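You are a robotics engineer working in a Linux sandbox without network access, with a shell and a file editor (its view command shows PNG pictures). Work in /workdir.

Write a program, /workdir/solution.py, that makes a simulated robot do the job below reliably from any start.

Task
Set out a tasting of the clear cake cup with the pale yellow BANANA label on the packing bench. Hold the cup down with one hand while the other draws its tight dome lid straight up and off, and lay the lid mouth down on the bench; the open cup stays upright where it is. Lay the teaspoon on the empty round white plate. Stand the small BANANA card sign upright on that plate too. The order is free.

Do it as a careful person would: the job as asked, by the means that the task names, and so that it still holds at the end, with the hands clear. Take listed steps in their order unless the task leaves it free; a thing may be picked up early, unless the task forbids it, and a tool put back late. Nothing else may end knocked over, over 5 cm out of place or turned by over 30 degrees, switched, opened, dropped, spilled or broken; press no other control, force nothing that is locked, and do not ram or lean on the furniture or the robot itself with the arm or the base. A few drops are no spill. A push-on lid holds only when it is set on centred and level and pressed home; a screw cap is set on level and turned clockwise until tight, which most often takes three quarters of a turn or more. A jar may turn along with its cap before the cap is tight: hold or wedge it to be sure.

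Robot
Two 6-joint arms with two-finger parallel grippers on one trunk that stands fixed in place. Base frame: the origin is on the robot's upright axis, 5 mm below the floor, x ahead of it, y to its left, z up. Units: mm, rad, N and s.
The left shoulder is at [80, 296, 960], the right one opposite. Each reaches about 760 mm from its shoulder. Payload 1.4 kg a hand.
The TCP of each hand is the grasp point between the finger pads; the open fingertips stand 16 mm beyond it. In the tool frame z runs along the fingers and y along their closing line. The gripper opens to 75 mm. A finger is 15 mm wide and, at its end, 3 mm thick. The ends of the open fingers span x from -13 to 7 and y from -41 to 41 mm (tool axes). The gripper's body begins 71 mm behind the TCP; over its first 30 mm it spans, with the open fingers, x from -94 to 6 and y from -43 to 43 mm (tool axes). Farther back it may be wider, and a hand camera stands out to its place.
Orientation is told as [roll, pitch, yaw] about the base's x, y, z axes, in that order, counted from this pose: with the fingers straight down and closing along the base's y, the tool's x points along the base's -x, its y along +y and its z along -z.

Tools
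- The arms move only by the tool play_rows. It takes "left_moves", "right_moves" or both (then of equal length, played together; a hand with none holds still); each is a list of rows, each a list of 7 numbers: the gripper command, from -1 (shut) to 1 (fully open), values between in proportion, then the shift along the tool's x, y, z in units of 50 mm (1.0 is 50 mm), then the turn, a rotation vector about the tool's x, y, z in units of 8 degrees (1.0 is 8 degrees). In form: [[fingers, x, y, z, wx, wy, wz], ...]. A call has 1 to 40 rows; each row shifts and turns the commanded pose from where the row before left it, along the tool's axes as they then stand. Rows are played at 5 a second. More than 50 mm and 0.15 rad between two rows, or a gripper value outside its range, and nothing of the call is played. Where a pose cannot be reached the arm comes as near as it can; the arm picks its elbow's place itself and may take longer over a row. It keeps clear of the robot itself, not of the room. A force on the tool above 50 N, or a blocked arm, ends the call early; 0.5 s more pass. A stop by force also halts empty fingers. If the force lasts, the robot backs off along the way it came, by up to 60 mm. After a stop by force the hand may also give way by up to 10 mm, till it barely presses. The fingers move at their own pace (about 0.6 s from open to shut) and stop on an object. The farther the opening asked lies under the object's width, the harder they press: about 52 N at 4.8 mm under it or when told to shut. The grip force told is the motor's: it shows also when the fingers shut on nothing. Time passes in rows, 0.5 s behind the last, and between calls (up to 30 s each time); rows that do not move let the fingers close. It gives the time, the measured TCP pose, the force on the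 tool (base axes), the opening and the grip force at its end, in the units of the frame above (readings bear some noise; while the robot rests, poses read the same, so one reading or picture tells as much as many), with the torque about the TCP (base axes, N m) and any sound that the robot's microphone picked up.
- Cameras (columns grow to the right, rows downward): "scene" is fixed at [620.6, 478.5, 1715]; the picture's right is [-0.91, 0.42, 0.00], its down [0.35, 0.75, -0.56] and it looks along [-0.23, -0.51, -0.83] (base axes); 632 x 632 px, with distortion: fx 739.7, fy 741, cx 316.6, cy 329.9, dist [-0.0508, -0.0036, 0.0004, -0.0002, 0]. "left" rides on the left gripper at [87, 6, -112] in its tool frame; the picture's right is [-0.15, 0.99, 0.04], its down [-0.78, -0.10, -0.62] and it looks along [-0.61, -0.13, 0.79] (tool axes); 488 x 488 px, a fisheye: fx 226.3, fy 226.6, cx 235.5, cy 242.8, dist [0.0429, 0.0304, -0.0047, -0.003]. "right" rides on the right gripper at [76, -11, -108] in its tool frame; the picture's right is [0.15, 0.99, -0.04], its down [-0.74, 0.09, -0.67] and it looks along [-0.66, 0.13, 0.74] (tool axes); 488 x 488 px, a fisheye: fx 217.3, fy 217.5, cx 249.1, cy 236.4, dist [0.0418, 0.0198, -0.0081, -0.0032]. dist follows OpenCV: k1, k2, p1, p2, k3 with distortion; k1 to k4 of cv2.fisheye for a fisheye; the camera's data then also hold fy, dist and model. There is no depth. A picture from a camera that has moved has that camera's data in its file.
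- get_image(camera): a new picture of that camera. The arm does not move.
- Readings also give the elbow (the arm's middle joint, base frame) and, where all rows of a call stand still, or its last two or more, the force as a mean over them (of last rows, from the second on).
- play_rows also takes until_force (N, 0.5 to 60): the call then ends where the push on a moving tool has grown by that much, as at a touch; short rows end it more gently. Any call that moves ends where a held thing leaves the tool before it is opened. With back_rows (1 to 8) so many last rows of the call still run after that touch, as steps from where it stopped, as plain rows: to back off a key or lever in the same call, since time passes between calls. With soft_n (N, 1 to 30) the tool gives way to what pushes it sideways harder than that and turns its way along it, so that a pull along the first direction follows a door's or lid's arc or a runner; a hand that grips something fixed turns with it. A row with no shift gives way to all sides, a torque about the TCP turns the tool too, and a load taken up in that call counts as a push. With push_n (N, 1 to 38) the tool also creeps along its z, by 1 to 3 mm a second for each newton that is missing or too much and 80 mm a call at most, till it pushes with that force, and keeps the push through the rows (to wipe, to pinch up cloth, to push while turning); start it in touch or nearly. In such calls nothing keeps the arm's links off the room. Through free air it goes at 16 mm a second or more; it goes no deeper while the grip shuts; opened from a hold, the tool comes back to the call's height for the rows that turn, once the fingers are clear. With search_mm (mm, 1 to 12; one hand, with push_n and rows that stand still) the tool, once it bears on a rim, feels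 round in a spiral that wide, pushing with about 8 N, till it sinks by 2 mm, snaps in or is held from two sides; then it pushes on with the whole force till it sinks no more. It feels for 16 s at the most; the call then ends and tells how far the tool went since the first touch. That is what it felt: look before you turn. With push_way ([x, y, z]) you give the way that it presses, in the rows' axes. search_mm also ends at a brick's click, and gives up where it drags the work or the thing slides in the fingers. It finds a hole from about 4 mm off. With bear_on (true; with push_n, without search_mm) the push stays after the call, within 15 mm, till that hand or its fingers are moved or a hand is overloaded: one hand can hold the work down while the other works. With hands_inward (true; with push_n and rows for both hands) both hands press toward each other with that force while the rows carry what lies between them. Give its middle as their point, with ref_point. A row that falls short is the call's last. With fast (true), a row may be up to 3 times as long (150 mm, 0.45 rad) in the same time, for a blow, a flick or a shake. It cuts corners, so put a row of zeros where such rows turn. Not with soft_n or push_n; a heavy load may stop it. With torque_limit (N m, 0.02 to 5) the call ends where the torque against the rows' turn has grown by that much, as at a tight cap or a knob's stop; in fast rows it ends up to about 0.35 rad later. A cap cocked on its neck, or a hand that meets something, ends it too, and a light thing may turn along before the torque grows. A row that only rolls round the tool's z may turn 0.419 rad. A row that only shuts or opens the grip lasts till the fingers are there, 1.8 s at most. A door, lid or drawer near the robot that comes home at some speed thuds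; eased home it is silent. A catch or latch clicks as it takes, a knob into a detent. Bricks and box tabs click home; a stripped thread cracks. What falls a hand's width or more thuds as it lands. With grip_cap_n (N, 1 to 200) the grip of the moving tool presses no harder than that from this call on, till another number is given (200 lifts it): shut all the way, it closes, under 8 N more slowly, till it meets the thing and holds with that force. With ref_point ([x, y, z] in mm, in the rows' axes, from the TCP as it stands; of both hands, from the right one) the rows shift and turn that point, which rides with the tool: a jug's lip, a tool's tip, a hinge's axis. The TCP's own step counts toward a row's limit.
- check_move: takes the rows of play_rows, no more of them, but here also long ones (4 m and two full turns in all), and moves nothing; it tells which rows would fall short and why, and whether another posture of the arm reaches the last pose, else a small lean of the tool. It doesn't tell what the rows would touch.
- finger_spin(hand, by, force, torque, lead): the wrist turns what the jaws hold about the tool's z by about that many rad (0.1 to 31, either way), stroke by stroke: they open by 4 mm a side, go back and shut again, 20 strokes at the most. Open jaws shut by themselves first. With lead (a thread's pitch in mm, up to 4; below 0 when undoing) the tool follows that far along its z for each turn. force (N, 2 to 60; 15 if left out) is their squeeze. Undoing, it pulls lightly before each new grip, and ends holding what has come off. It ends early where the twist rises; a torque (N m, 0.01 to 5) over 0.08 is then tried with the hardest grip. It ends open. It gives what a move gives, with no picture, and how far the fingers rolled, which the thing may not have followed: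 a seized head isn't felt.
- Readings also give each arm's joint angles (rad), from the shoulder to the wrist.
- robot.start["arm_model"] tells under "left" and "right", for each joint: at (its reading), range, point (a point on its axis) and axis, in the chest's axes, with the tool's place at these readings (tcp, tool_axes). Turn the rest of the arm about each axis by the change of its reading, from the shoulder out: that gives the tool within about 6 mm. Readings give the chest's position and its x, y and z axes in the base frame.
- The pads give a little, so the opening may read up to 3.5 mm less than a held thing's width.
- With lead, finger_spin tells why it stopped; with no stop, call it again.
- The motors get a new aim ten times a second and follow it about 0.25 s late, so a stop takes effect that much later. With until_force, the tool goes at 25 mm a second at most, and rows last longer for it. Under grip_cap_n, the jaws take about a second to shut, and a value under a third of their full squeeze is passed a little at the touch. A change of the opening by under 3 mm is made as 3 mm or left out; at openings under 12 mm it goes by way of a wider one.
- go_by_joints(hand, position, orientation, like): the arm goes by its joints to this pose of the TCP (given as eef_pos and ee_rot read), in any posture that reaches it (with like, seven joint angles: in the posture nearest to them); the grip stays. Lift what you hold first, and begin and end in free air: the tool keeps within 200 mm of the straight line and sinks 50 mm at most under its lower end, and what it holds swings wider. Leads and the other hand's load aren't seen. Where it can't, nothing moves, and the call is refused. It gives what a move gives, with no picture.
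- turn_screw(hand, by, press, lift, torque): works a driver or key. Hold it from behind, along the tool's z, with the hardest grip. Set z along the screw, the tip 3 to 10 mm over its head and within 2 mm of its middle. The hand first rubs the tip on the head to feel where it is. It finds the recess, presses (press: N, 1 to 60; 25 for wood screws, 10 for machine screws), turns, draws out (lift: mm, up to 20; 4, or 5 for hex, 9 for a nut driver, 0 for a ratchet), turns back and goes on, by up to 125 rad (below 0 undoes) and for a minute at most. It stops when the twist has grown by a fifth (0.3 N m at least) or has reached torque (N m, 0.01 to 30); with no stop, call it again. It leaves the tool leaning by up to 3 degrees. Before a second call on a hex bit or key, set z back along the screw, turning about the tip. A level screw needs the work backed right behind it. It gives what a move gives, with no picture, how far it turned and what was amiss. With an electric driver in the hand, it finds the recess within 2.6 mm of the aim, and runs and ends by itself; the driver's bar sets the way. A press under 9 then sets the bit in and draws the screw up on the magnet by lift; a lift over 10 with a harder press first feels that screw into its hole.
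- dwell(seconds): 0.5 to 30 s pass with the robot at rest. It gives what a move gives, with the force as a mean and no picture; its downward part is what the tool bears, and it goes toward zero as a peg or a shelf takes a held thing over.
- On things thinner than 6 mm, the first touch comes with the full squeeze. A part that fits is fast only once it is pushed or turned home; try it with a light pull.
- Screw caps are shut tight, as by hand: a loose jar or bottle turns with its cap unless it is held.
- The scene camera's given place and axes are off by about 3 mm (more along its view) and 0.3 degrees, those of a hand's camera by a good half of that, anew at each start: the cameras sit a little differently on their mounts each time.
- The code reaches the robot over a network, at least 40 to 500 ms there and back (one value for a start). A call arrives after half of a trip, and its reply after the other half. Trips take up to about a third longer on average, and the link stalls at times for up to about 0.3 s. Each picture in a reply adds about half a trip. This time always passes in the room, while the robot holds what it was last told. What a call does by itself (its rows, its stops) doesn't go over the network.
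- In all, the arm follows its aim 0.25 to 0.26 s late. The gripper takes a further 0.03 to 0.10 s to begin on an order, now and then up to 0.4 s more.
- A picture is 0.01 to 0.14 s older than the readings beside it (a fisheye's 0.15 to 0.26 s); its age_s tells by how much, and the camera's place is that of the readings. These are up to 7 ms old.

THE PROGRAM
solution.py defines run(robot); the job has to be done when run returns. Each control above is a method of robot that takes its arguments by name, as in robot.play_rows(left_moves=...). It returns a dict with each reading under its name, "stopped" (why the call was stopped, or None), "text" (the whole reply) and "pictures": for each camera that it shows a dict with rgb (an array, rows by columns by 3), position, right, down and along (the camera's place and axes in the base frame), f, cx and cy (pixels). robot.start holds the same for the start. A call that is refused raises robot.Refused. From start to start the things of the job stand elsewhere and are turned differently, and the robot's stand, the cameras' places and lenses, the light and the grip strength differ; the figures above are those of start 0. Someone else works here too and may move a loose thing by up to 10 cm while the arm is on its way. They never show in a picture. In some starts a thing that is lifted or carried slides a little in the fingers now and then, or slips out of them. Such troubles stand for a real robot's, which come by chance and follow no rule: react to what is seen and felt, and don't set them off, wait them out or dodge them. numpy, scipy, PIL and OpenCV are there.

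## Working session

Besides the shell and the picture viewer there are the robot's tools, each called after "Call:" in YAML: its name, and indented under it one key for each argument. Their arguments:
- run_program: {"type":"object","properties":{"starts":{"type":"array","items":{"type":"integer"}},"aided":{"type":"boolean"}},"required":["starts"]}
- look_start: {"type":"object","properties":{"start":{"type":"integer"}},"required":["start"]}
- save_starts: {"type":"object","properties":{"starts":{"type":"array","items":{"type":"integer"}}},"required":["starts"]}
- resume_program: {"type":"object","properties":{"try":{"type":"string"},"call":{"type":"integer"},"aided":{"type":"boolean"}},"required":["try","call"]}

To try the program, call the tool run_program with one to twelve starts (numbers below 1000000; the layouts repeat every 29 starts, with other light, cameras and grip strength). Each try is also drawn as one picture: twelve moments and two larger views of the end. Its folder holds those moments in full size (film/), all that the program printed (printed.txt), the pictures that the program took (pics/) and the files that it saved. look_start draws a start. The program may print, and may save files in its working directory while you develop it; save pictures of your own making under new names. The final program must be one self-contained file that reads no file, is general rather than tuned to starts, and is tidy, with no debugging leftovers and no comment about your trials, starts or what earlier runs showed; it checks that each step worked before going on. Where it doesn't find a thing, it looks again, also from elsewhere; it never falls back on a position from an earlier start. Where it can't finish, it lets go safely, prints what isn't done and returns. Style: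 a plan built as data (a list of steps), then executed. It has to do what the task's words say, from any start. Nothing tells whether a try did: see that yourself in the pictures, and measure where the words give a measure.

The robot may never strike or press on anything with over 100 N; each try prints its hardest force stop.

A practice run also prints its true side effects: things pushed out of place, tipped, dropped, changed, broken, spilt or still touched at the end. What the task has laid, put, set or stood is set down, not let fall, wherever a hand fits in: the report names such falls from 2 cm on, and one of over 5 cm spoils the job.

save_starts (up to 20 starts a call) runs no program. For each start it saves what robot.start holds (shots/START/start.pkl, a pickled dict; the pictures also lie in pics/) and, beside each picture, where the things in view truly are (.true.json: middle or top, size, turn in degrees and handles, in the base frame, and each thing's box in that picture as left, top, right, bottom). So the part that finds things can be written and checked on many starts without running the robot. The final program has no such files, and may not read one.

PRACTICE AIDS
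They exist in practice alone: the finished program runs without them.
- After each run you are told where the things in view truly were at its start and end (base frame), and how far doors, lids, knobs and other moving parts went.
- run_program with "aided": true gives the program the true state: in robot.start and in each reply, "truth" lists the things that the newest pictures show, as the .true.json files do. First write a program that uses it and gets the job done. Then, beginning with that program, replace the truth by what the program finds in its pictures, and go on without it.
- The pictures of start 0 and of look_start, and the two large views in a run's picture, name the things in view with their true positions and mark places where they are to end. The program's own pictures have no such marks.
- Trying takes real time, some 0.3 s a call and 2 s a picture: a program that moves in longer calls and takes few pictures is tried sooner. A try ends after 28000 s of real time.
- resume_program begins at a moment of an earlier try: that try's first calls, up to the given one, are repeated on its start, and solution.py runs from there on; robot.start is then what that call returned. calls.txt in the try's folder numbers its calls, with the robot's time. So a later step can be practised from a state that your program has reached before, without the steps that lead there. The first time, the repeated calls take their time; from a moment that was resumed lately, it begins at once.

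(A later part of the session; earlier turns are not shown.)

```bash
cd /workdir && ls src dev && wc -l src/* && cat dev/mk.sh && cat src/00_head.py src/10_geometry.py src/20_camera.py
```

```text
dev:
a1.py
a2.py
a3.py
a4.py
a5.py
a6.py
a7.py
a8.py
b1.py
c1.py
c2.py
c2.sh
c3.py
d.sh
dbg.py
e1.py
e2.py
e3.py
e4.py
e5.py
e6.py
e7.py
f0.py
f1.py
f2.py
f3.py
g1.py
g2.py
g3.py
g4.py
g5.py
g6.py
g7.py
g8.py
h1.py
h2.py
h3.py
h4.py
h5.py
h6.py
h7.py
h8.py
h9.py
i1.py
i2.py
i3.py
i4.py
i5.py
i6.py
i7.py
i8.py
i9.py
j1.py
lib0.py
list.txt
m0.png
m12.png
m24.png
mk.sh
mont.py
pics.py
show.py
sol.py
trk.py
truth.py
vis0.py
z.png
z20.png
z24.png
z_cup.png
z_sign.png
z_spoon.png

src:
00_head.py
10_geometry.py
20_camera.py
30_fit.py
35_shapes.py
40_find.py
50_arms.py
60_bench.py
70_transfer.py
75_handle.py
80_lid.py
    9 src/00_head.py
  189 src/10_geometry.py
   79 src/20_camera.py
  118 src/30_fit.py
  156 src/35_shapes.py
   92 src/40_find.py
  142 src/50_arms.py
   56 src/60_bench.py
   66 src/70_transfer.py
   54 src/75_handle.py
  197 src/80_lid.py
 1158 total
#!/bin/bash
# usage: mk.sh [experiment.py]
cd /workdir
if [ -n "$1" ]; then cat src/[0-9]*.py dev/dbg.py dev/$1 > solution.py; else cat src/[0-9]*.py > solution.py; fi
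python3 -m py_compile solution.py && wc -l solution.py
"""Set out a tasting: spoon onto the plate, lid off the banana cake cup, sign onto the plate."""
from collections import namedtuple
from contextlib import suppress
from dataclasses import dataclass
from typing import Callable

import cv2
import numpy as np
from scipy.spatial.transform import Rotation


# ---------------------------------------------------------------- geometry

UP = np.array([0.0, 0.0, 1.0])


def norm(v):
    return np.linalg.norm(v, axis=-1)


def unit(v):
    return np.asarray(v, float) / (norm(v)[..., None] + 1e-12)


def heading(degrees):
    a = np.radians(degrees)
    return np.stack([np.cos(a), np.sin(a), np.zeros_like(a)], -1)


def azimuth(v):
    return np.degrees(np.arctan2(v[..., 1], v[..., 0]))


def wrap(degrees):
    return (degrees + 180) % 360 - 180


def turn(axis, degrees):
    """Rotation matrices about the axis 'x', 'y' or 'z'."""
    a = np.radians(degrees)
    i, j, k = {'x': (0, 1, 2), 'y': (1, 2, 0), 'z': (2, 0, 1)}[axis]
    m = np.zeros(np.shape(a) + (3, 3))
    m[..., i, i] = 1
    m[..., j, j] = m[..., k, k] = np.cos(a)
    m[..., k, j] = np.sin(a)
    m[..., j, k] = -np.sin(a)
    return m


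def from_rotvec(v):
    return Rotation.from_rotvec(v).as_matrix()


def to_rotvec(m):
    return Rotation.from_matrix(m).as_rotvec()


def vector(x, y, z):
    return np.stack(np.broadcast_arrays(x, y, z), -1).astype(float)


def combinations(*values):
    return [g.ravel() for g in np.meshgrid(*values, indexing='ij')]


class Pose:
    """A rigid placement, or an array of them: position p and axes R (in columns)."""

    def __init__(self, p=(0, 0, 0), R=np.eye(3)):
        shape = np.broadcast_shapes(np.shape(p)[:-1], np.shape(R)[:-2])
        self.p = np.broadcast_to(p, shape + (3,)).astype(float)
        self.R = np.broadcast_to(R, shape + (3, 3)).astype(float)

    def __matmul__(self, other):
        return Pose(self.p + (self.R @ other.p[..., None])[..., 0], self.R @ other.R)

    def __getitem__(self, index):
        return Pose(self.p[index], self.R[index])

    def inverse(self):
        back = np.swapaxes(self.R, -1, -2)
        return Pose(-(back @ self.p[..., None])[..., 0], back)

    def place(self, points):
        """Points given in this pose's axes, told in the outer frame."""
        if np.ndim(points) == 1:
            return self.p + self.R @ np.asarray(points, float)
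        return self.p[..., None, :] + points @ np.swapaxes(self.R, -1, -2)

    def shifted(self, v):
        return Pose(self.p + v, self.R)

    def raised(self, mm):
        return self.shifted(UP * mm)

    def toward(self, other, share):
        swing = to_rotvec(self.R.T @ other.R)
        return Pose(self.p + share * (other.p - self.p), self.R @ from_rotvec(share * swing))

    def gap(self, other):
        """Distance (mm) and angle (degrees) to another pose."""
        return norm(other.p - self.p), np.degrees(norm(to_rotvec(self.R.T @ other.R)))

    @property
    def yaw(self):
        return azimuth(self.R[..., 0])

    @property
    def tilt(self):
        return np.degrees(np.arccos(np.clip(self.R[..., 2, 2], -1, 1)))


def upright(p, yaw=0.0):
    return Pose(p, turn('z', yaw))


# ---------------------------------------------------------------- the arms' kinematics

SHOULDER = {'left': np.array([60.0, 300.0, 960.0]), 'right': np.array([60.0, -300.0, 960.0])}
SHOULDER_OUT, UPPER_ARM, FOREARM, WRIST_LINK = 20.0, 264.0, 252.2, 73.9
FOREARM_KINK = 13.76
WRIST_TO_TCP = np.array([44.0, 0.0, 166.3])
LEVEL_AHEAD = np.array([[0.0, 0.0, 1.0], [0.0, 1.0, 0.0], [-1.0, 0.0, 0.0]])
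# Joints, in degrees and alike for both arms: swing, shoulder, elbow bend, wrist pitch, yaw, roll.
JOINT_MIN = np.array([-120.0, -60.0, 8.0, -87.0, -86.0, -117.0])
JOINT_MAX = np.array([120.0, 117.0, 155.0, 87.0, 86.0, 117.0])
JOINT_STIFFNESS = np.array([80.0, 80.0, 80.0, 12.0, 12.0, 12.0]) * 1e3  # N mm / rad


def pointing(toward, down, roll=0.0):
    """Tool axes with the fingers toward an azimuth and below level; roll 0 has the camera underneath."""
    return turn('z', toward) @ turn('y', down) @ turn('x', roll) @ LEVEL_AHEAD


def tool_pose(side, joints):
    swing, shoulder, bend, pitch, yaw, roll = np.moveaxis(np.asarray(joints, float), -1, 0)
    slopes = shoulder - 90, shoulder - 90 + bend, shoulder - 90 + bend + FOREARM_KINK + pitch
    links = list(zip((UPPER_ARM, FOREARM, WRIST_LINK), np.radians(slopes)))
    out = SHOULDER_OUT + sum(length * np.cos(a) for length, a in links)
    drop = sum(length * np.sin(a) for length, a in links)
    axes = turn('y', slopes[2]) @ turn('z', yaw) @ turn('x', roll) @ LEVEL_AHEAD
    return upright(SHOULDER[side], swing) @ Pose(vector(out, 0, -drop), axes) @ Pose(WRIST_TO_TCP)


def joints_for(side, pose):
    """Joint angles for tool poses; beyond the arm's length the elbow's bend comes out negative."""
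    wrist = pose.p - pose.R @ WRIST_TO_TCP - SHOULDER[side]
    swing = azimuth(wrist)
    m = turn('z', -swing) @ pose.R @ LEVEL_AHEAD.T
    slope = np.arctan2(-m[..., 2, 0], m[..., 0, 0])
    yaw = np.arcsin(np.clip(m[..., 1, 0], -1, 1))
    roll = np.arctan2(-m[..., 1, 2], m[..., 1, 1])
    out = norm(wrist[..., :2]) - SHOULDER_OUT - WRIST_LINK * np.cos(slope)
    rise = wrist[..., 2] + WRIST_LINK * np.sin(slope)
    span = np.hypot(out, rise)
    bend = np.arccos(np.clip((span ** 2 - UPPER_ARM ** 2 - FOREARM ** 2) / (2 * UPPER_ARM * FOREARM), -1, 1))
    upper = -np.arctan2(rise, out) - np.arctan2(FOREARM * np.sin(bend), UPPER_ARM + FOREARM * np.cos(bend))
    upper, bend, slope, yaw, roll = np.degrees([upper, bend, slope, yaw, roll])
    beyond = np.maximum(span - UPPER_ARM - FOREARM, 0)
    return np.stack([swing, upper + 90, bend - beyond, slope - upper - bend - FOREARM_KINK, yaw, roll], -1)


def slack(side, pose):
    """Degrees to spare at the tightest joint; negative where the pose is out of reach."""
    joints = joints_for(side, pose)
    return np.minimum(joints - JOINT_MIN, JOINT_MAX - joints).min(-1)


def within_limits(joints):
    straight = max(JOINT_MIN[2] - max(joints[2], 0), 0)
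    return np.clip(joints - straight * np.array([0, 0.5, 0, 0.5, 0, 0]), JOINT_MIN, JOINT_MAX)


def jacobian(side, joints):
    """The TCP's shift (mm) and turn (rad) for a radian of each joint, in columns."""
    here, nudged = tool_pose(side, joints), tool_pose(side, joints + np.degrees(1e-4) * np.eye(6))
    return np.c_[nudged.p - here.p, to_rotvec(nudged.R @ here.R.T)].T / 1e-4


def deflection(side, joints, force, moment):
    """How far (degrees) the soft joints must be commanded past their place to exert this at the TCP."""
    return np.degrees(np.r_[force, moment] @ jacobian(side, joints) / JOINT_STIFFNESS)


def hand_parts(opening):
    """Points on the two fingers, the gripper's body, the wrist and the camera, in tool axes."""
    sections = (16, -13, 3), (-2, -25, 11), (-20, -42, 19), (-38, -85, 27), (-55, -88, 28)
    finger = np.array([(x, opening / 2 + y, z) for z, back, thickness in sections
                       for x in np.linspace(back, 7, 2 + (7 - back) // 25) for y in (0, thickness)])
    body = vector(*combinations((-94, -44, 6), (-43, 0, 43), (-71, -101)))
    around, back = combinations(np.arange(0, 360, 45), (-135, -175))
    wrist = vector(-44, 0, back) + 33 * heading(around)
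    camera = vector(*combinations((70, 98), (-20, 20), (-126, -102)))
    return [finger, finger * (1, -1, 1), body, wrist, camera]


def hand_points(opening):
    return np.concatenate(hand_parts(opening))


# ---------------------------------------------------------------- pictures

def blur(image, sigma):
    return cv2.GaussianBlur(image.astype(np.float32), (0, 0), sigma)


def disc(radius):
    size = 2 * int(round(radius)) + 1
    return cv2.getStructuringElement(cv2.MORPH_ELLIPSE, (size, size))


def sample(image, pixels):
    shape = pixels.shape[:-1]
    at = pixels.astype(np.float32).reshape(-1, shape[-1], 2)
    values = cv2.remap(image, at[..., 0], at[..., 1], cv2.INTER_LINEAR, borderMode=cv2.BORDER_REPLICATE)
    return values.reshape(shape + image.shape[2:])


def picture_layers(rgb):
    colours = np.log(blur(rgb, 0.7) + 12)
    light, (red, green, blue) = colours.mean(-1), cv2.split(colours)
    background = np.log(cv2.medianBlur(rgb, 53).astype(np.float32) + 12)
    unlike = np.tanh((np.abs(colours - background).mean(-1) / 0.3) ** 2)
    busy = np.tanh((cv2.morphologyEx(blur(light, 0.6), cv2.MORPH_GRADIENT, disc(1)) / 0.25) ** 2)
    return {'light': light, 'green': green, 'blue': blue, 'warm': red - blue, 'yellow': 2 * green - 1.5 * blue,
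            'lemon': 3.5 * green - 2.5 * red - blue, 'unlike': cv2.morphologyEx(unlike, cv2.MORPH_CLOSE, disc(3)),
            'busy': cv2.erode(cv2.dilate(busy, disc(4)), disc(5))}


class View:
    """One picture, its camera's geometry, and the layers in which things are sought."""

    def __init__(self, picture):
        self.rgb = np.ascontiguousarray(picture['rgb'], np.uint8)
        axes = np.array([picture['right'], picture['down'], picture['along']]).T
        self.camera = Pose(picture['position'], Rotation.from_matrix(axes).as_matrix())
        self.focal = np.array([picture['f'], picture.get('fy', picture['f'])])
        self.centre = np.array([picture['cx'], picture['cy']])
        self.lens = np.array(picture.get('dist', np.zeros(5)))
        self.fisheye = picture.get('model') == 'fisheye'
        self.layers = picture_layers(self.rgb)
        self.unhidden = np.zeros(self.rgb.shape[:2], np.float32)
        self.unhidden[3:-3, 3:-3] = 1
        if self.fisheye:
            self.unhidden *= cv2.erode((blur(self.rgb.max(-1), 1) > 9).astype(np.uint8), disc(5))

    def pixels(self, points):
        seen = (points - self.camera.p) @ self.camera.R
        k = self.lens
        if self.fisheye:
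            radius = norm(seen[..., :2]) + 1e-9
            angle = np.arctan2(radius, seen[..., 2])
            stretch = np.polyval([k[3], k[2], k[1], k[0], 1], np.minimum(angle ** 2, 1.9))
            flat = seen[..., :2] * (angle * stretch / radius)[..., None]
        else:
            flat = seen[..., :2] / np.maximum(seen[..., 2:], 1)
            square = np.minimum(np.sum(flat ** 2, -1, keepdims=True), 1.5)
            skew = np.array([k[3], k[2]])
            flat = flat * (np.polyval([k[4], k[1], k[0], 1], square) + 2 * (flat @ skew)[..., None]) + square * skew
        return flat * self.focal + self.centre

    def cells(self, points):
        cells = np.clip(self.pixels(points).round(), 0, np.array(self.unhidden.shape[::-1]) - 1).astype(int)
        return cells[..., 1], cells[..., 0]

    def at(self, image, points):
        return image[self.cells(points)]

    def outline(self, points):
        return cv2.convexHull(np.clip(self.pixels(points), -3000, 3000).round().astype(np.int32))

    def hide(self, points, margin=3):
        """Marks the part of the picture that a convex body covers."""
        if np.max((points - self.camera.p) @ self.camera.R[:, 2]) > 0:
            hull = self.outline(points)
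            cv2.fillConvexPoly(self.unhidden, hull, 0)
            cv2.polylines(self.unhidden, [hull], True, 0, 2 * margin + 1)
```

```bash
cd /workdir && cat src/30_fit.py src/35_shapes.py
```

```text
# ---------------------------------------------------------------- fitting a shape's edges to a picture

# An edge shows in one layer as a 'step' (lighter inside), a 'border' (lighter on either side) or a 'ridge'.
Edge = namedtuple('Edge', 'points tangents layer kind contrast weight')
# Quality is the share of the shape's edges that the picture bears out beyond chance; parts tells it for each edge.
Sighting = namedtuple('Sighting', 'pose quality parts')


def lathe(*profile):
    return np.concatenate([radius * heading(np.arange(0, 360, 5)) + UP * z for radius, z in profile])


def along(line, step):
    """Evenly spaced points on a polyline, and its tangents there."""
    lengths = np.r_[0, np.cumsum(norm(np.diff(line, axis=0)))]
    marks = np.arange(step / 2, lengths[-1], step) + np.array([[-step / 3], [0], [step / 3]])
    before, points, after = np.stack([np.interp(marks, lengths, axis) for axis in np.transpose(line)], -1)
    return points, unit(after - before)


def around(loop, step):
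    return along(np.r_[loop, loop[:1]], step)


def flattened(points, eye):
    ahead = unit(UP * 30 - eye)
    across = unit(np.cross((0.01, 0.02, 1), ahead))
    seen = (points - eye) @ np.c_[across, np.cross(ahead, across), ahead]
    return (1000 * seen[:, :2] / np.maximum(seen[:, 2:], 1)).astype(np.float32)


def silhouette(solid, eye, step):
    return around(solid[cv2.convexHull(flattened(solid, eye), returnPoints=False)[:, 0]], step)


def beside(solid, eye, points, tangents):
    """The part of an edge that lies outside a convex solid's silhouette."""
    hull = cv2.convexHull(flattened(solid, eye))
    keep = np.array([cv2.pointPolygonTest(hull, spot.tolist(), True) < -8 for spot in flattened(points, eye)])
    return points[keep], tangents[keep]


def edge_peaks(view, edge, pixels, normals, span):
    """How well the picture shows this kind of edge along each normal, in half pixels up to `span` either way."""
    lines = pixels[:, None] + np.arange(-span - 3, span + 3.1, 0.5)[:, None] * normals[:, None]
    sideways = (normals[:, ::-1] * (-1, 1))[:, None]
    values = np.mean([sample(view.layers[edge.layer], lines + k * sideways) for k in (-1.3, 0, 1.3)], 0)
    if edge.kind == 'ridge':
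        signal = values[:, 5:-5] - np.maximum(values[:, :-10], values[:, 10:])
    else:
        signal = values[:, 3:-7] - values[:, 7:-3]
    signal = (np.abs(signal) if edge.kind == 'border' else signal) / edge.contrast
    middle = signal[:, 1:-1]
    peaks = (middle >= signal[:, :-2]) & (middle > signal[:, 2:]) & (middle > 0)
    return peaks * middle ** 2 / (1 + middle ** 2) * sample(view.unhidden, lines[:, 6:-6])


def widened(peaks, width):
    wide = peaks.copy()
    for k in range(1, min(int(2.5 * width) + 1, peaks.shape[1])):
        fade = np.exp(-0.5 * (k / width) ** 2)
        np.maximum(wide[:, k:], peaks[:, :-k] * fade, out=wide[:, k:])
        np.maximum(wide[:, :-k], peaks[:, k:] * fade, out=wide[:, :-k])
    wide[:, [0, -1]] = 0
    return wide


def pixel_spread(slopes, covariance):
    return np.median(np.sqrt(np.sum(slopes @ covariance * slopes, 1)))


def best_change(peaks, weights, slopes, covariance, penalty):
    """Cross-entropy search for the small change of pose that lays the most edge points on peaks."""
    dice = np.random.default_rng(0)
    mean, (count, length) = np.zeros(6), peaks.shape
    for _ in range(14):
        table = widened(peaks, max(1.4, 0.7 * pixel_spread(slopes, covariance)))
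        trials = mean + dice.standard_normal((500, 6)) @ np.linalg.cholesky(covariance).T
        trials[0] = mean
        columns = 2 * trials @ slopes.T + (length - 1) / 2
        support = sample(table, np.stack(np.broadcast_arrays(columns, np.arange(count)), -1))
        best = trials[np.argsort(penalty(trials) - support @ weights)[:50]]
        scatter = best - (0.6 * best.mean(0) + 0.4 * mean)
        mean, covariance = best.mean(0), scatter.T @ scatter / len(best) + 0.05 * covariance
    return mean, support[0] - table[:, [1, 2, -3, -2]].mean(1)


def fit(view, shape, pose, shift=7.0, lean=2.0, spin=6.0):
    """Refines a pose, known to about so many mm and degrees, on the edges that `shape(eye)` predicts."""
    sway = np.r_[np.cross(np.eye(3), pose.p - view.camera.p).T, np.eye(3)] * (0.04 if view.fisheye else 0.005)
    prior = np.diag(np.r_[shift, shift, min(shift, 7), np.radians([lean, lean, spin])] ** 2) + sway @ sway.T
    stiffness, total = np.linalg.inv(prior), np.zeros(6)

    def penalty(changes):
        return 0.5 * np.sum((changes + total) @ stiffness * (changes + total), 1)

    for narrowing in (1, 0.3, 0.12):
        edges = shape(pose.inverse().place(view.camera.p))
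        owner = np.repeat(np.arange(len(edges)), [len(edge.points) for edge in edges])
        points = pose.place(np.concatenate([edge.points for edge in edges]))
        tangents = np.concatenate([edge.tangents for edge in edges]) @ pose.R.T
        pixels = view.pixels(points)
        normals = unit(view.pixels(points + 0.1 * tangents) - pixels)[:, ::-1] * (1, -1)
        drift = np.sum((view.pixels(points + 0.1 * np.eye(3)[:, None]) - pixels) * normals, -1).T / 0.1
        slopes = np.c_[drift, np.cross(points - pose.p, drift)]
        span = int(np.clip(2.5 * narrowing * pixel_spread(slopes, prior), 8, 60))
        peaks = np.concatenate([edge_peaks(view, edges[k], pixels[owner == k], normals[owner == k], span)
                                for k in np.unique(owner)]).astype(np.float32)
        weights = np.array([edge.weight for edge in edges])[owner]
        change, support = best_change(peaks, weights, slopes, prior * narrowing ** 2, penalty)
        pose = Pose(pose.p + change[:3], from_rotvec(change[3:]) @ pose.R)
        total += change
    shown = sample(view.unhidden, pixels)
    quality = support @ weights / max(shown @ weights, 0.5 * weights.sum())
    parts = np.bincount(owner, support, len(edges)) / np.maximum(np.bincount(owner, shown, len(edges)), 6)
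    return Sighting(pose, quality, parts)


# ---------------------------------------------------------------- the things' shapes, with their origins underneath

# The cup's x points to the label. The lid's shape is told in the cup's axes.
CUP_HEIGHT, FLANGE_HEIGHT, CAKE_TOP, LID_TOP, LID_RADIUS = 56.0, 58.5, 64.0, 93.0, 55.5
CUP_WALL = lathe((44.5, 0), (46.5, 2), (49.8, 56))
CUP_RIM = lathe((53, 55), (53, 56.5))
FLANGE = lathe((54, 54.8), (54, 58.8), (53, 59.8))
CAKE = lathe((37.6, 4), (39.8, 12), (40, 35), (37.5, 50), (30.6, 60), (22, 64))
LABEL = vector((17, 27, 36, 43.5, 48, 50.7), -1.3, (94.8, 94.8, 88, 80, 71, 63))
MIRROR = np.array([1, -1, 1])

PLATE_RADIUS, PLATE_HEIGHT, PLATE_FLOOR = 100.0, 20.0, 9.0
PLATE_RIM = lathe((PLATE_RADIUS, PLATE_HEIGHT - 1))

# The spoon's x points to its bowl.
SPOON_BOWL = lathe((1, 9.5), (0.97, 7.5), (0.8, 3.5), (0.4, 0.5)) * (22.5, 14.2, 1) + (47, 0, 0)
SPOON_SIDE = vector((22, 10, -10, -40, -62, -70), (1.5, 1.5, 2.3, 3.4, 4, 2), (10.2, 12.5, 9.2, 3.5, 3, 3))
SPOON_HANDLE = np.r_[SPOON_SIDE * MIRROR, SPOON_SIDE[::-1]]
SPOON_OUTLINE = np.r_[SPOON_HANDLE, heading(np.arange(160, -161, -20)) * (22.5, 14.2, 0) + (47, 0, 9)]

# The sign's card runs along its x and leans back, toward its y, over the foot.
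SIGN_LEAN = 15.5
SIGN_CARD = vector((-43.5, -43.5, 43.5, 43.5), (-13, 0, 0, -13), (3, 49, 49, 3))
SIGN_FOOT = vector((-43.5, -43.5, 43.5, 43.5), (-13, 14.5, 14.5, -13), 3)


def lid_edges(eye):
    return [Edge(*around(lathe((28, 92.4)), 4), 'blue', 'ridge', 0.04, 0.6),
            Edge(*silhouette(FLANGE, eye, 4), 'blue', 'step', 0.05, 1.0)]


def open_cup_edges(eye, rim=CUP_RIM):
    return [Edge(*silhouette(rim, eye, 4), 'blue', 'step', 0.05, 1.0),
            Edge(*beside(rim, eye, *silhouette(CUP_WALL, eye, 4)), 'blue', 'step', 0.05, 1.0),
            Edge(*silhouette(CAKE, eye, 4), 'warm', 'step', 0.15, 0.6)]


def cup_edges(eye):
    return lid_edges(eye)[:1] + open_cup_edges(eye, FLANGE)


def plate_edges(eye):
    return [Edge(*silhouette(PLATE_RIM, eye, 5), 'light', 'step', 0.1, 1.0)]


def spoon_edges(eye):
    outline = np.concatenate([silhouette(SPOON_BOWL, eye, 2.2), beside(SPOON_BOWL, eye, *along(SPOON_HANDLE, 3.5))], 1)
    return [Edge(*outline, 'unlike', 'step', 0.25, 0.5), Edge(*outline, 'busy', 'step', 0.25, 0.6),
            Edge(*outline, 'light', 'border', 0.15, 0.4)]


def sign_edges(eye):
    edges = []
    for a, b, weight in zip(SIGN_CARD, SIGN_CARD[1:], (0.7, 1.0, 0.7)):
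        points, tangents = along(np.array([a, b]), 3)
        half = 1.9 * unit(np.cross(b - a, eye - a))
        edges.append(Edge(np.r_[points + half, points - half], np.r_[-tangents, tangents], 'blue', 'step', 0.06, weight))
    return edges + [Edge(*along(SIGN_CARD[[0, 3]], 3), 'blue', 'border', 0.06, 0.7),
                    Edge(*beside(SIGN_CARD, eye, *along(SIGN_FOOT, 3)), 'blue', 'border', 0.04, 0.7)]


def surroundings(view, layer, pose):
    return np.median(view.at(view.layers[layer], pose.place(lathe((60, 0), (80, 0)))))


def stands_out(view, layer, pose, points, percentile=50):
    """How much more of a layer these points of a thing show than its surroundings."""
    return np.percentile(view.at(view.layers[layer], pose.place(points)), percentile) - surroundings(view, layer, pose)


def ramp(value, low, high):
    return np.clip((value - low) / (high - low), 0, 1)


def label_scores(view, pose, turns):
    """For each further turn of the lid: how much the label's place looks like a light, lemon strip."""
    middle, tangents = along(LABEL, 1.5)
    poses = pose @ upright((0, 0, 0), turns)
    sight = unit(poses.inverse().place(view.camera.p)[:, None] - middle)
    facing = np.abs(np.sum(np.cross(tangents, (0, 1, 0)) * sight, -1)) + 0.1

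    def strips(layer, *offsets):
        values = [sample(view.layers[layer], view.pixels(poses.place(middle + (0, y, 0)))) for y in offsets]
        return np.array(values) - surroundings(view, layer, pose)

    margins = strips('green', -5.5, 5.5).min(0)
    contrast = np.clip(margins - strips('green', -9.5, 9.5).mean(0), -0.15, 0.15)
    lemon = np.maximum(strips('lemon', -5, -2, 2, 5), 0).mean(0)
    return np.average(np.maximum(margins, -0.15) + contrast + 2 * lemon, 1, facing)


def turned_to_label(view, pose, turns=np.arange(360)):
    return pose @ upright((0, 0, 0), turns[np.argmax(label_scores(view, pose, turns))])


def label_colours(view, pose):
    return ramp(label_scores(view, pose, np.arange(0, 360, 4)).max(), 0.05, 0.25)


def cake_colours(view, pose):
    return ramp(stands_out(view, 'warm', pose, lathe((15, 35), (30, 35)), 70), 0.1, 0.25)


def cup_colours(view, pose):
    return cake_colours(view, pose) * label_colours(view, pose)


def plate_colours(view, pose):
    light = view.at(view.layers['light'], pose.place(np.array([lathe((80, 15)), lathe((130, 0))])))
    return ramp(np.median(light[0] - light[1]), 0.03, 0.12)


def spoon_colours(view, pose):
    bowl = lathe((0.2, 8), (0.5, 8), (0.8, 8)) * (22.5, 14.2, 1) + (47, 0, 0)
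    dark, bright = stands_out(view, 'light', pose, bowl, (15, 95))
    colourless = ramp(stands_out(view, 'warm', pose, bowl, 70), 0.3, 0.15)
    return ramp(dark, -0.2, -0.5) * ramp(bright - dark, 0.15, 0.45) * colourless


def sign_colours(view, pose):
    """The card is yellow from the front and plain from behind, and its rim is light."""
    x, z = combinations(np.arange(-36, 37, 8), (8, 16, 24, 32))
    front = -turn('x', -SIGN_LEAN)[:, 1] @ unit(pose.inverse().place(view.camera.p) - SIGN_CARD.mean(0))
    yellow = stands_out(view, 'warm', pose, vector(x, (z - 49) * np.tan(np.radians(SIGN_LEAN)), z), 65)
    face = ramp(yellow, 0.05, 0.2) if front > 0.15 else ramp(yellow, 0.25, 0.1) if front < 0 else 1
    return face * ramp(stands_out(view, 'light', pose, along(SIGN_CARD[1:3], 3)[0], 25), -0.9, -0.3)


@dataclass(eq=False)
class Thing:
    name: str
    shape: Callable  # the edges that it shows to an eye, given in its own axes
    colours: Callable  # how well the colours in a view bear out a pose, from 0 to 1
    solid: np.ndarray
    sketch: list  # a few edges that look alike from every side
    yaws: np.ndarray
    least_quality: float

    def fit(self, view, pose, shift):
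        return fit(view, self.shape, pose, shift, spin=6 if len(self.yaws) > 1 else 0.1)


CUP = Thing('banana cake cup', cup_edges, cup_colours, lathe((46, 0), (LID_RADIUS, 58), (46, 78), (28, LID_TOP)),
            [Edge(*around(lathe((54, 57))[::-1], 24), 'blue', 'step', 0.04, 1.0),
             Edge(*around(lathe((39, 35))[::-1], 24), 'warm', 'step', 0.1, 1.5)], np.zeros(1), 0.2)
OPEN_CUP = Thing('open cup', open_cup_edges, cake_colours, lathe((46, 0), (53, 56), (30, CAKE_TOP)), CUP.sketch, np.zeros(1), 0.2)
LID = Thing('lid', lid_edges, label_colours, lathe((LID_RADIUS, 57), (46, 78), (28, LID_TOP)), CUP.sketch[:1], np.zeros(1), 0.2)
PLATE = Thing('plate', plate_edges, plate_colours, lathe((95, 0), (PLATE_RADIUS + 2, PLATE_HEIGHT)),
              [Edge(*around(PLATE_RIM[::-1], 16), 'light', 'step', 0.1, 1.0)], np.zeros(1), 0.45)
SPOON = Thing('teaspoon', spoon_edges, spoon_colours, SPOON_OUTLINE,
              [Edge(*around(SPOON_OUTLINE, 11), 'unlike', 'step', 0.2, 1.0)], np.arange(0, 360, 8), 0.2)
SIGN = Thing('sign', sign_edges, sign_colours, np.r_[SIGN_CARD, SIGN_FOOT],
             [Edge(*along(SIGN_CARD, 11), 'blue', 'ridge', 0.03, 1.0),
              Edge(*around(SIGN_CARD, 13), 'yellow', 'border', 0.04, 1.0)], np.arange(0, 360, 10), 0.2)
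```

```bash
cd /workdir && cat src/40_find.py src/50_arms.py
```

```text
# ---------------------------------------------------------------- finding things in a picture

def grid(centre, reach_x, reach_y, step=6.0):
    x, y = combinations(np.arange(-reach_x, reach_x + 1, step), np.arange(-reach_y, reach_y + 1, step))
    return centre + vector(x, y, 0)


def bare_surface(view, places):
    """The pixels that show the light, even surface on which most of these places lie."""
    light = blur(np.log(cv2.medianBlur(view.rgb, 5).mean(-1) + 12), 1)
    even = (cv2.morphologyEx(light, cv2.MORPH_GRADIENT, disc(2)) < 0.085) & (view.unhidden > 0)
    count, regions = cv2.connectedComponents(cv2.erode(even.astype(np.uint8), disc(2)), connectivity=4)
    hits = view.at(regions, places)
    sizes = np.bincount(hits, minlength=count) * (np.arange(count) > 0)
    shades = np.bincount(hits, view.at(light, places), count) / np.maximum(np.bincount(hits, minlength=count), 1)
    main = np.argmax(sizes * np.exp(shades))
    alike = (sizes > 0.1 * sizes[main]) & (np.abs(shades - shades[main]) < 0.25)
    return cv2.dilate(alike[regions].astype(np.float32), disc(3))


def edge_maps(view, edge, tolerance):
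    """For 16 directions of its normal: how well this kind of edge shows near each pixel, beyond the clutter there."""
    column, row = np.meshgrid(*[np.arange(-8.0, 9.0)] * 2)
    maps = []
    for x, y, _ in heading(np.arange(16) * 22.5):
        across, lengthwise = x * column + y * row, x * row - y * column
        bells = [np.exp(-0.5 * ((across - offset) / 0.7) ** 2 - 0.5 * (lengthwise / 3) ** 2)
                 for offset in ((0, -3, 3) if edge.kind == 'ridge' else (-1.5, 1.5))]
        inside, *outside = [cv2.filter2D(view.layers[edge.layer], -1, bell / bell.sum()) for bell in bells]
        signal = (inside - np.max(outside, 0)) / edge.contrast
        signal = (signal if edge.kind == 'border' else np.maximum(signal, 0)) ** 2
        maps.append(cv2.dilate(signal / (1 + signal) * view.unhidden, disc(tolerance)))
    return np.array(maps) - 0.5 * blur(np.mean(maps, 0), 2 * tolerance)


def likely_poses(view, thing, places, calm):
    """For each yaw, the few distinct places at which the thing's sketch suits the picture best, with scores."""
    scores = np.zeros((len(thing.yaws), len(places)))
    slopes = np.moveaxis(view.pixels(places + np.eye(3)[:, None]) - view.pixels(places), 0, 1)
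    for edge in thing.sketch:
        maps = edge_maps(view, edge, 3)
        for score, axes in zip(scores, turn('z', thing.yaws)):
            direction = np.round(azimuth(edge.tangents @ axes.T @ slopes) / 22.5 - 4).astype(int) % 16
            row, column = view.cells(places[:, None] + edge.points @ axes.T)
            score += edge.weight * calm * maps[direction, row, column].sum(1)
    for score, yaw in zip(scores, thing.yaws):
        for _ in range(5):
            if score.max(initial=0) > 0:
                place = places[np.argmax(score)]
                yield score.max(), upright(place, yaw)
                score[norm(places - place) < 40] = 0


def foreground(view, bare):
    """The pixels within the bare surface's bounds that show something else."""
    bounds = np.zeros(bare.shape, np.uint8)
    if bare.any():
        cv2.fillConvexPoly(bounds, cv2.convexHull(cv2.findNonZero(bare)), 1)
    light = blur(view.layers['light'], 0.8)
    lines = cv2.morphologyEx(light, cv2.MORPH_GRADIENT, disc(1)) > 0.06
    return np.argwhere(cv2.erode(bounds * view.unhidden, disc(3)) * (bare == 0) * lines)[:, ::-1]


def explained(view, thing, pose, clutter):
    """The share of the foreground in and near the thing's outline that lies within it."""
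    corners = view.outline(pose.place(thing.solid))[:, 0]
    outward = unit(np.roll(corners, -1, 0) - corners)[:, ::-1] * (1, -1)
    clutter = clutter[np.all((clutter > corners.min(0) - 25) & (clutter < corners.max(0) + 25), 1)]
    outside = (clutter @ outward.T - np.sum(corners * outward, 1)).max(1)
    return (np.sum(outside < 4) + 20) / (np.sum(outside < 25) + 25)


def search(view, thing, places):
    """Sightings of a thing that may stand at any of these places, the best first."""
    near = norm(places - view.camera.p) < 2.4 * view.focal[0]
    places = places[near & (view.at(view.unhidden, places + UP * 20) > 0)]
    bare = bare_surface(view, places)
    clutter, calm = np.zeros((0, 2)), np.ones(len(places))
    if thing is not PLATE:
        ring = view.cells(places[:, None] + lathe((75, 10))[::3])
        clutter, calm = foreground(view, bare), bare[ring].sum(1) / (view.unhidden[ring].sum(1) + 2)

    def trust(pose):
        return thing.colours(view, pose) * explained(view, thing, pose, clutter)

    guesses = sorted(likely_poses(view, thing, places[calm > 0.25], calm[calm > 0.25] ** 0.5),
                     key=lambda guess: -guess[0] * (trust(guess[1]) + 0.1))
    sightings = [thing.fit(view, pose, 4) for _, pose in guesses[:10]]
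    sightings = [sighting._replace(quality=sighting.quality * trust(sighting.pose)) for sighting in sightings]
    return sorted(sightings, key=lambda sighting: -sighting.quality)


# ---------------------------------------------------------------- moving the arms

FULL_OPENING = 75.0
FULL_SQUEEZE = 200.0
ROWS_PER_CALL = 40
NO_LOAD = np.zeros((0, 3))
LOOKOUT = {side: Pose((380, 330 * y, 1130), pointing(-20 * y, 57)) for side, y in (('left', 1), ('right', -1))}


class Setback(Exception):
    """A step did not go as it should."""


class Slip(Setback):
    """What a hand held has left it."""


class Body:
    """The robot with its newest readings."""

    def __init__(self, robot):
        self.robot = robot
        self.readings = robot.start
        self.sounds = ''
        self.left, self.right = self.arms = Arm(self, 'left'), Arm(self, 'right')

    def play(self, paths, **options):
        """Plays equally long lists of commanded poses, one for each arm that moves."""
        moves = {f'{arm.side}_moves': arm.rows(path) for arm, path in paths.items()}
        try:
            self.readings = self.robot.play_rows(**moves, **options)
        except self.robot.Refused as refusal:
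            raise Setback(f'a move was refused: {refusal}') from refusal
        stopped = self.readings['stopped']
        self.sounds += str(self.readings.get('heard') or '')
        for arm, path in paths.items():
            fell_short = any(key.startswith(f'{arm.side} hand out of reach') for key in self.readings)
            arm.command = arm.pose if stopped or fell_short else path[-1]
        if stopped:
            raise (Slip if 'left the tool' in stopped else Setback)(f'a move was stopped: {stopped}')

    def view(self, camera):
        view = View(self.robot.get_image(camera=camera)['pictures'][camera])
        for arm in self.arms:
            own = arm.side == camera
            for part in hand_parts(arm.width)[:3 if own else None]:
                view.hide(arm.pose.place(part), 3 if own else 8)
        return view


class Arm:
    def __init__(self, body, side):
        self.body, self.side = body, side
        self.command = self.pose
        self.opening = self.width
        self.load = NO_LOAD

    def reading(self, name):
        return self.body.readings[f'{self.side}_{name}']

    @property
    def pose(self):
        axes = Rotation.from_euler('xyz', self.reading('ee_rot')).as_matrix() @ np.diag([-1, 1, -1])
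        return Pose(self.reading('eef_pos'), axes)

    @property
    def width(self):
        return self.reading('width')

    def view(self):
        return self.body.view(self.side)

    def rows(self, path):
        fingers = float(np.clip(2 * self.opening / FULL_OPENING - 1, -1, 1))
        steps = [before.inverse() @ after for before, after in zip([self.command] + path, path)]
        return [[fingers, *(step.p / 50).tolist(), *(np.degrees(to_rotvec(step.R)) / 8).tolist()] for step in steps]

    def follow(self, way, pace):
        """Moves the commanded pose through the given ones, by at most `pace` mm a row."""
        way = [self.command] + way
        gaps = np.array([a.gap(b) for a, b in zip(way, way[1:])])
        marks = np.r_[0, np.cumsum(np.maximum(gaps[:, 0] / pace, gaps[:, 1] / min(7.5, pace / 2)) + 1e-6)]
        stops = np.interp(np.linspace(0, marks[-1], int(np.ceil(marks[-1])) + 1)[1:], marks, np.arange(len(way)))
        legs = np.minimum(stops.astype(int), len(way) - 2)
        path = [way[leg].toward(way[leg + 1], stop - leg) for leg, stop in zip(legs, stops)]
        for first in range(0, len(path), ROWS_PER_CALL):
            self.body.play({self: path[first:first + ROWS_PER_CALL]})

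    def glide(self, target, pace=10.0):
        """Goes straight to a pose, allowing for the lag that the joints have now."""
        aim = Pose(self.command.p + target.p - self.pose.p, target.R @ self.pose.R.T @ self.command.R)
        self.follow([tool_pose(self.side, within_limits(joints_for(self.side, aim)))], pace)

    def reach(self, target, within=1.5, pace=10.0, nudges=8):
        """Goes to a pose and nudges the sticking joints till the readings show it there (mm and degrees)."""
        if slack(self.side, target) < -40:
            raise Setback(f'a place is beyond the {self.side} arm')
        if max(self.pose.gap(target)) > 8:
            self.glide(target, pace)
        per_degree = np.radians([1, 1, 1, *np.degrees([1, 1, 1])])[:, None]
        for _ in range(nudges):
            if max(self.pose.gap(target)) < within or norm(self.reading('wrist_force')) > 20:
                break
            joints = within_limits(joints_for(self.side, self.command))
            slopes = jacobian(self.side, joints) * per_degree
            miss = np.r_[target.p - self.pose.p, np.degrees(to_rotvec(target.R @ self.pose.R.T))]
            nudge = np.linalg.solve(slopes.T @ slopes + 0.25 * np.eye(6), slopes.T @ miss)
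            self.follow([tool_pose(self.side, within_limits(joints + 0.85 * nudge))], pace)

    def travel(self, target, floor, pace=35.0):
        """Swings to a pose by the joints, raised at the shoulder so that hand and load pass above `floor(points)`."""
        ends = [within_limits(joints_for(self.side, pose)) for pose in (self.command, target)]
        joints = np.linspace(*ends, 25)
        lifts = np.arange(40.0)[:, None] * np.array([0, -1, 0, 0, 0, 0])
        points = tool_pose(self.side, joints[:, None] + lifts).place(np.r_[hand_points(self.width), self.load])
        needed = np.argmax(np.all(points[..., 2] >= floor(points), -1), 1)
        arch = np.minimum(np.maximum.accumulate(needed), np.maximum.accumulate(needed[::-1])[::-1])
        joints = joints + lifts[arch]
        joints = np.r_[np.linspace(ends[0], joints[0], 6), joints, np.linspace(joints[-1], ends[1], 6)]
        self.follow([tool_pose(self.side, q) for q in joints], pace)

    def touch_down(self, target):
        """Lowers the hand toward a pose, and a little beyond if need be, till it stops sinking."""
        heights = [self.pose.p[2]]
        while len(heights) < 18 and heights[-1] > target.p[2] - 25:
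            drift = np.clip(0.4 * (target.p - self.pose.p), -1, 1)
            self.follow([self.command.shifted((drift[0], drift[1], -3.5))], 3.5)
            heights.append(self.pose.p[2])
            slack_taken_up = heights[0] - heights[-1] > 4 or len(heights) > 7
            if slack_taken_up and len(heights) > 2 and heights[-3] - heights[-1] < 2:
                return heights
        return heights

    def grip(self, opening, squeeze=FULL_SQUEEZE):
        self.opening = opening
        with suppress(Slip):
            self.body.play({self: [self.command] * 2}, grip_cap_n=squeeze)

    def budge(self, shift, pace=5.0):
        self.follow([self.command.shifted(shift)], pace)
```

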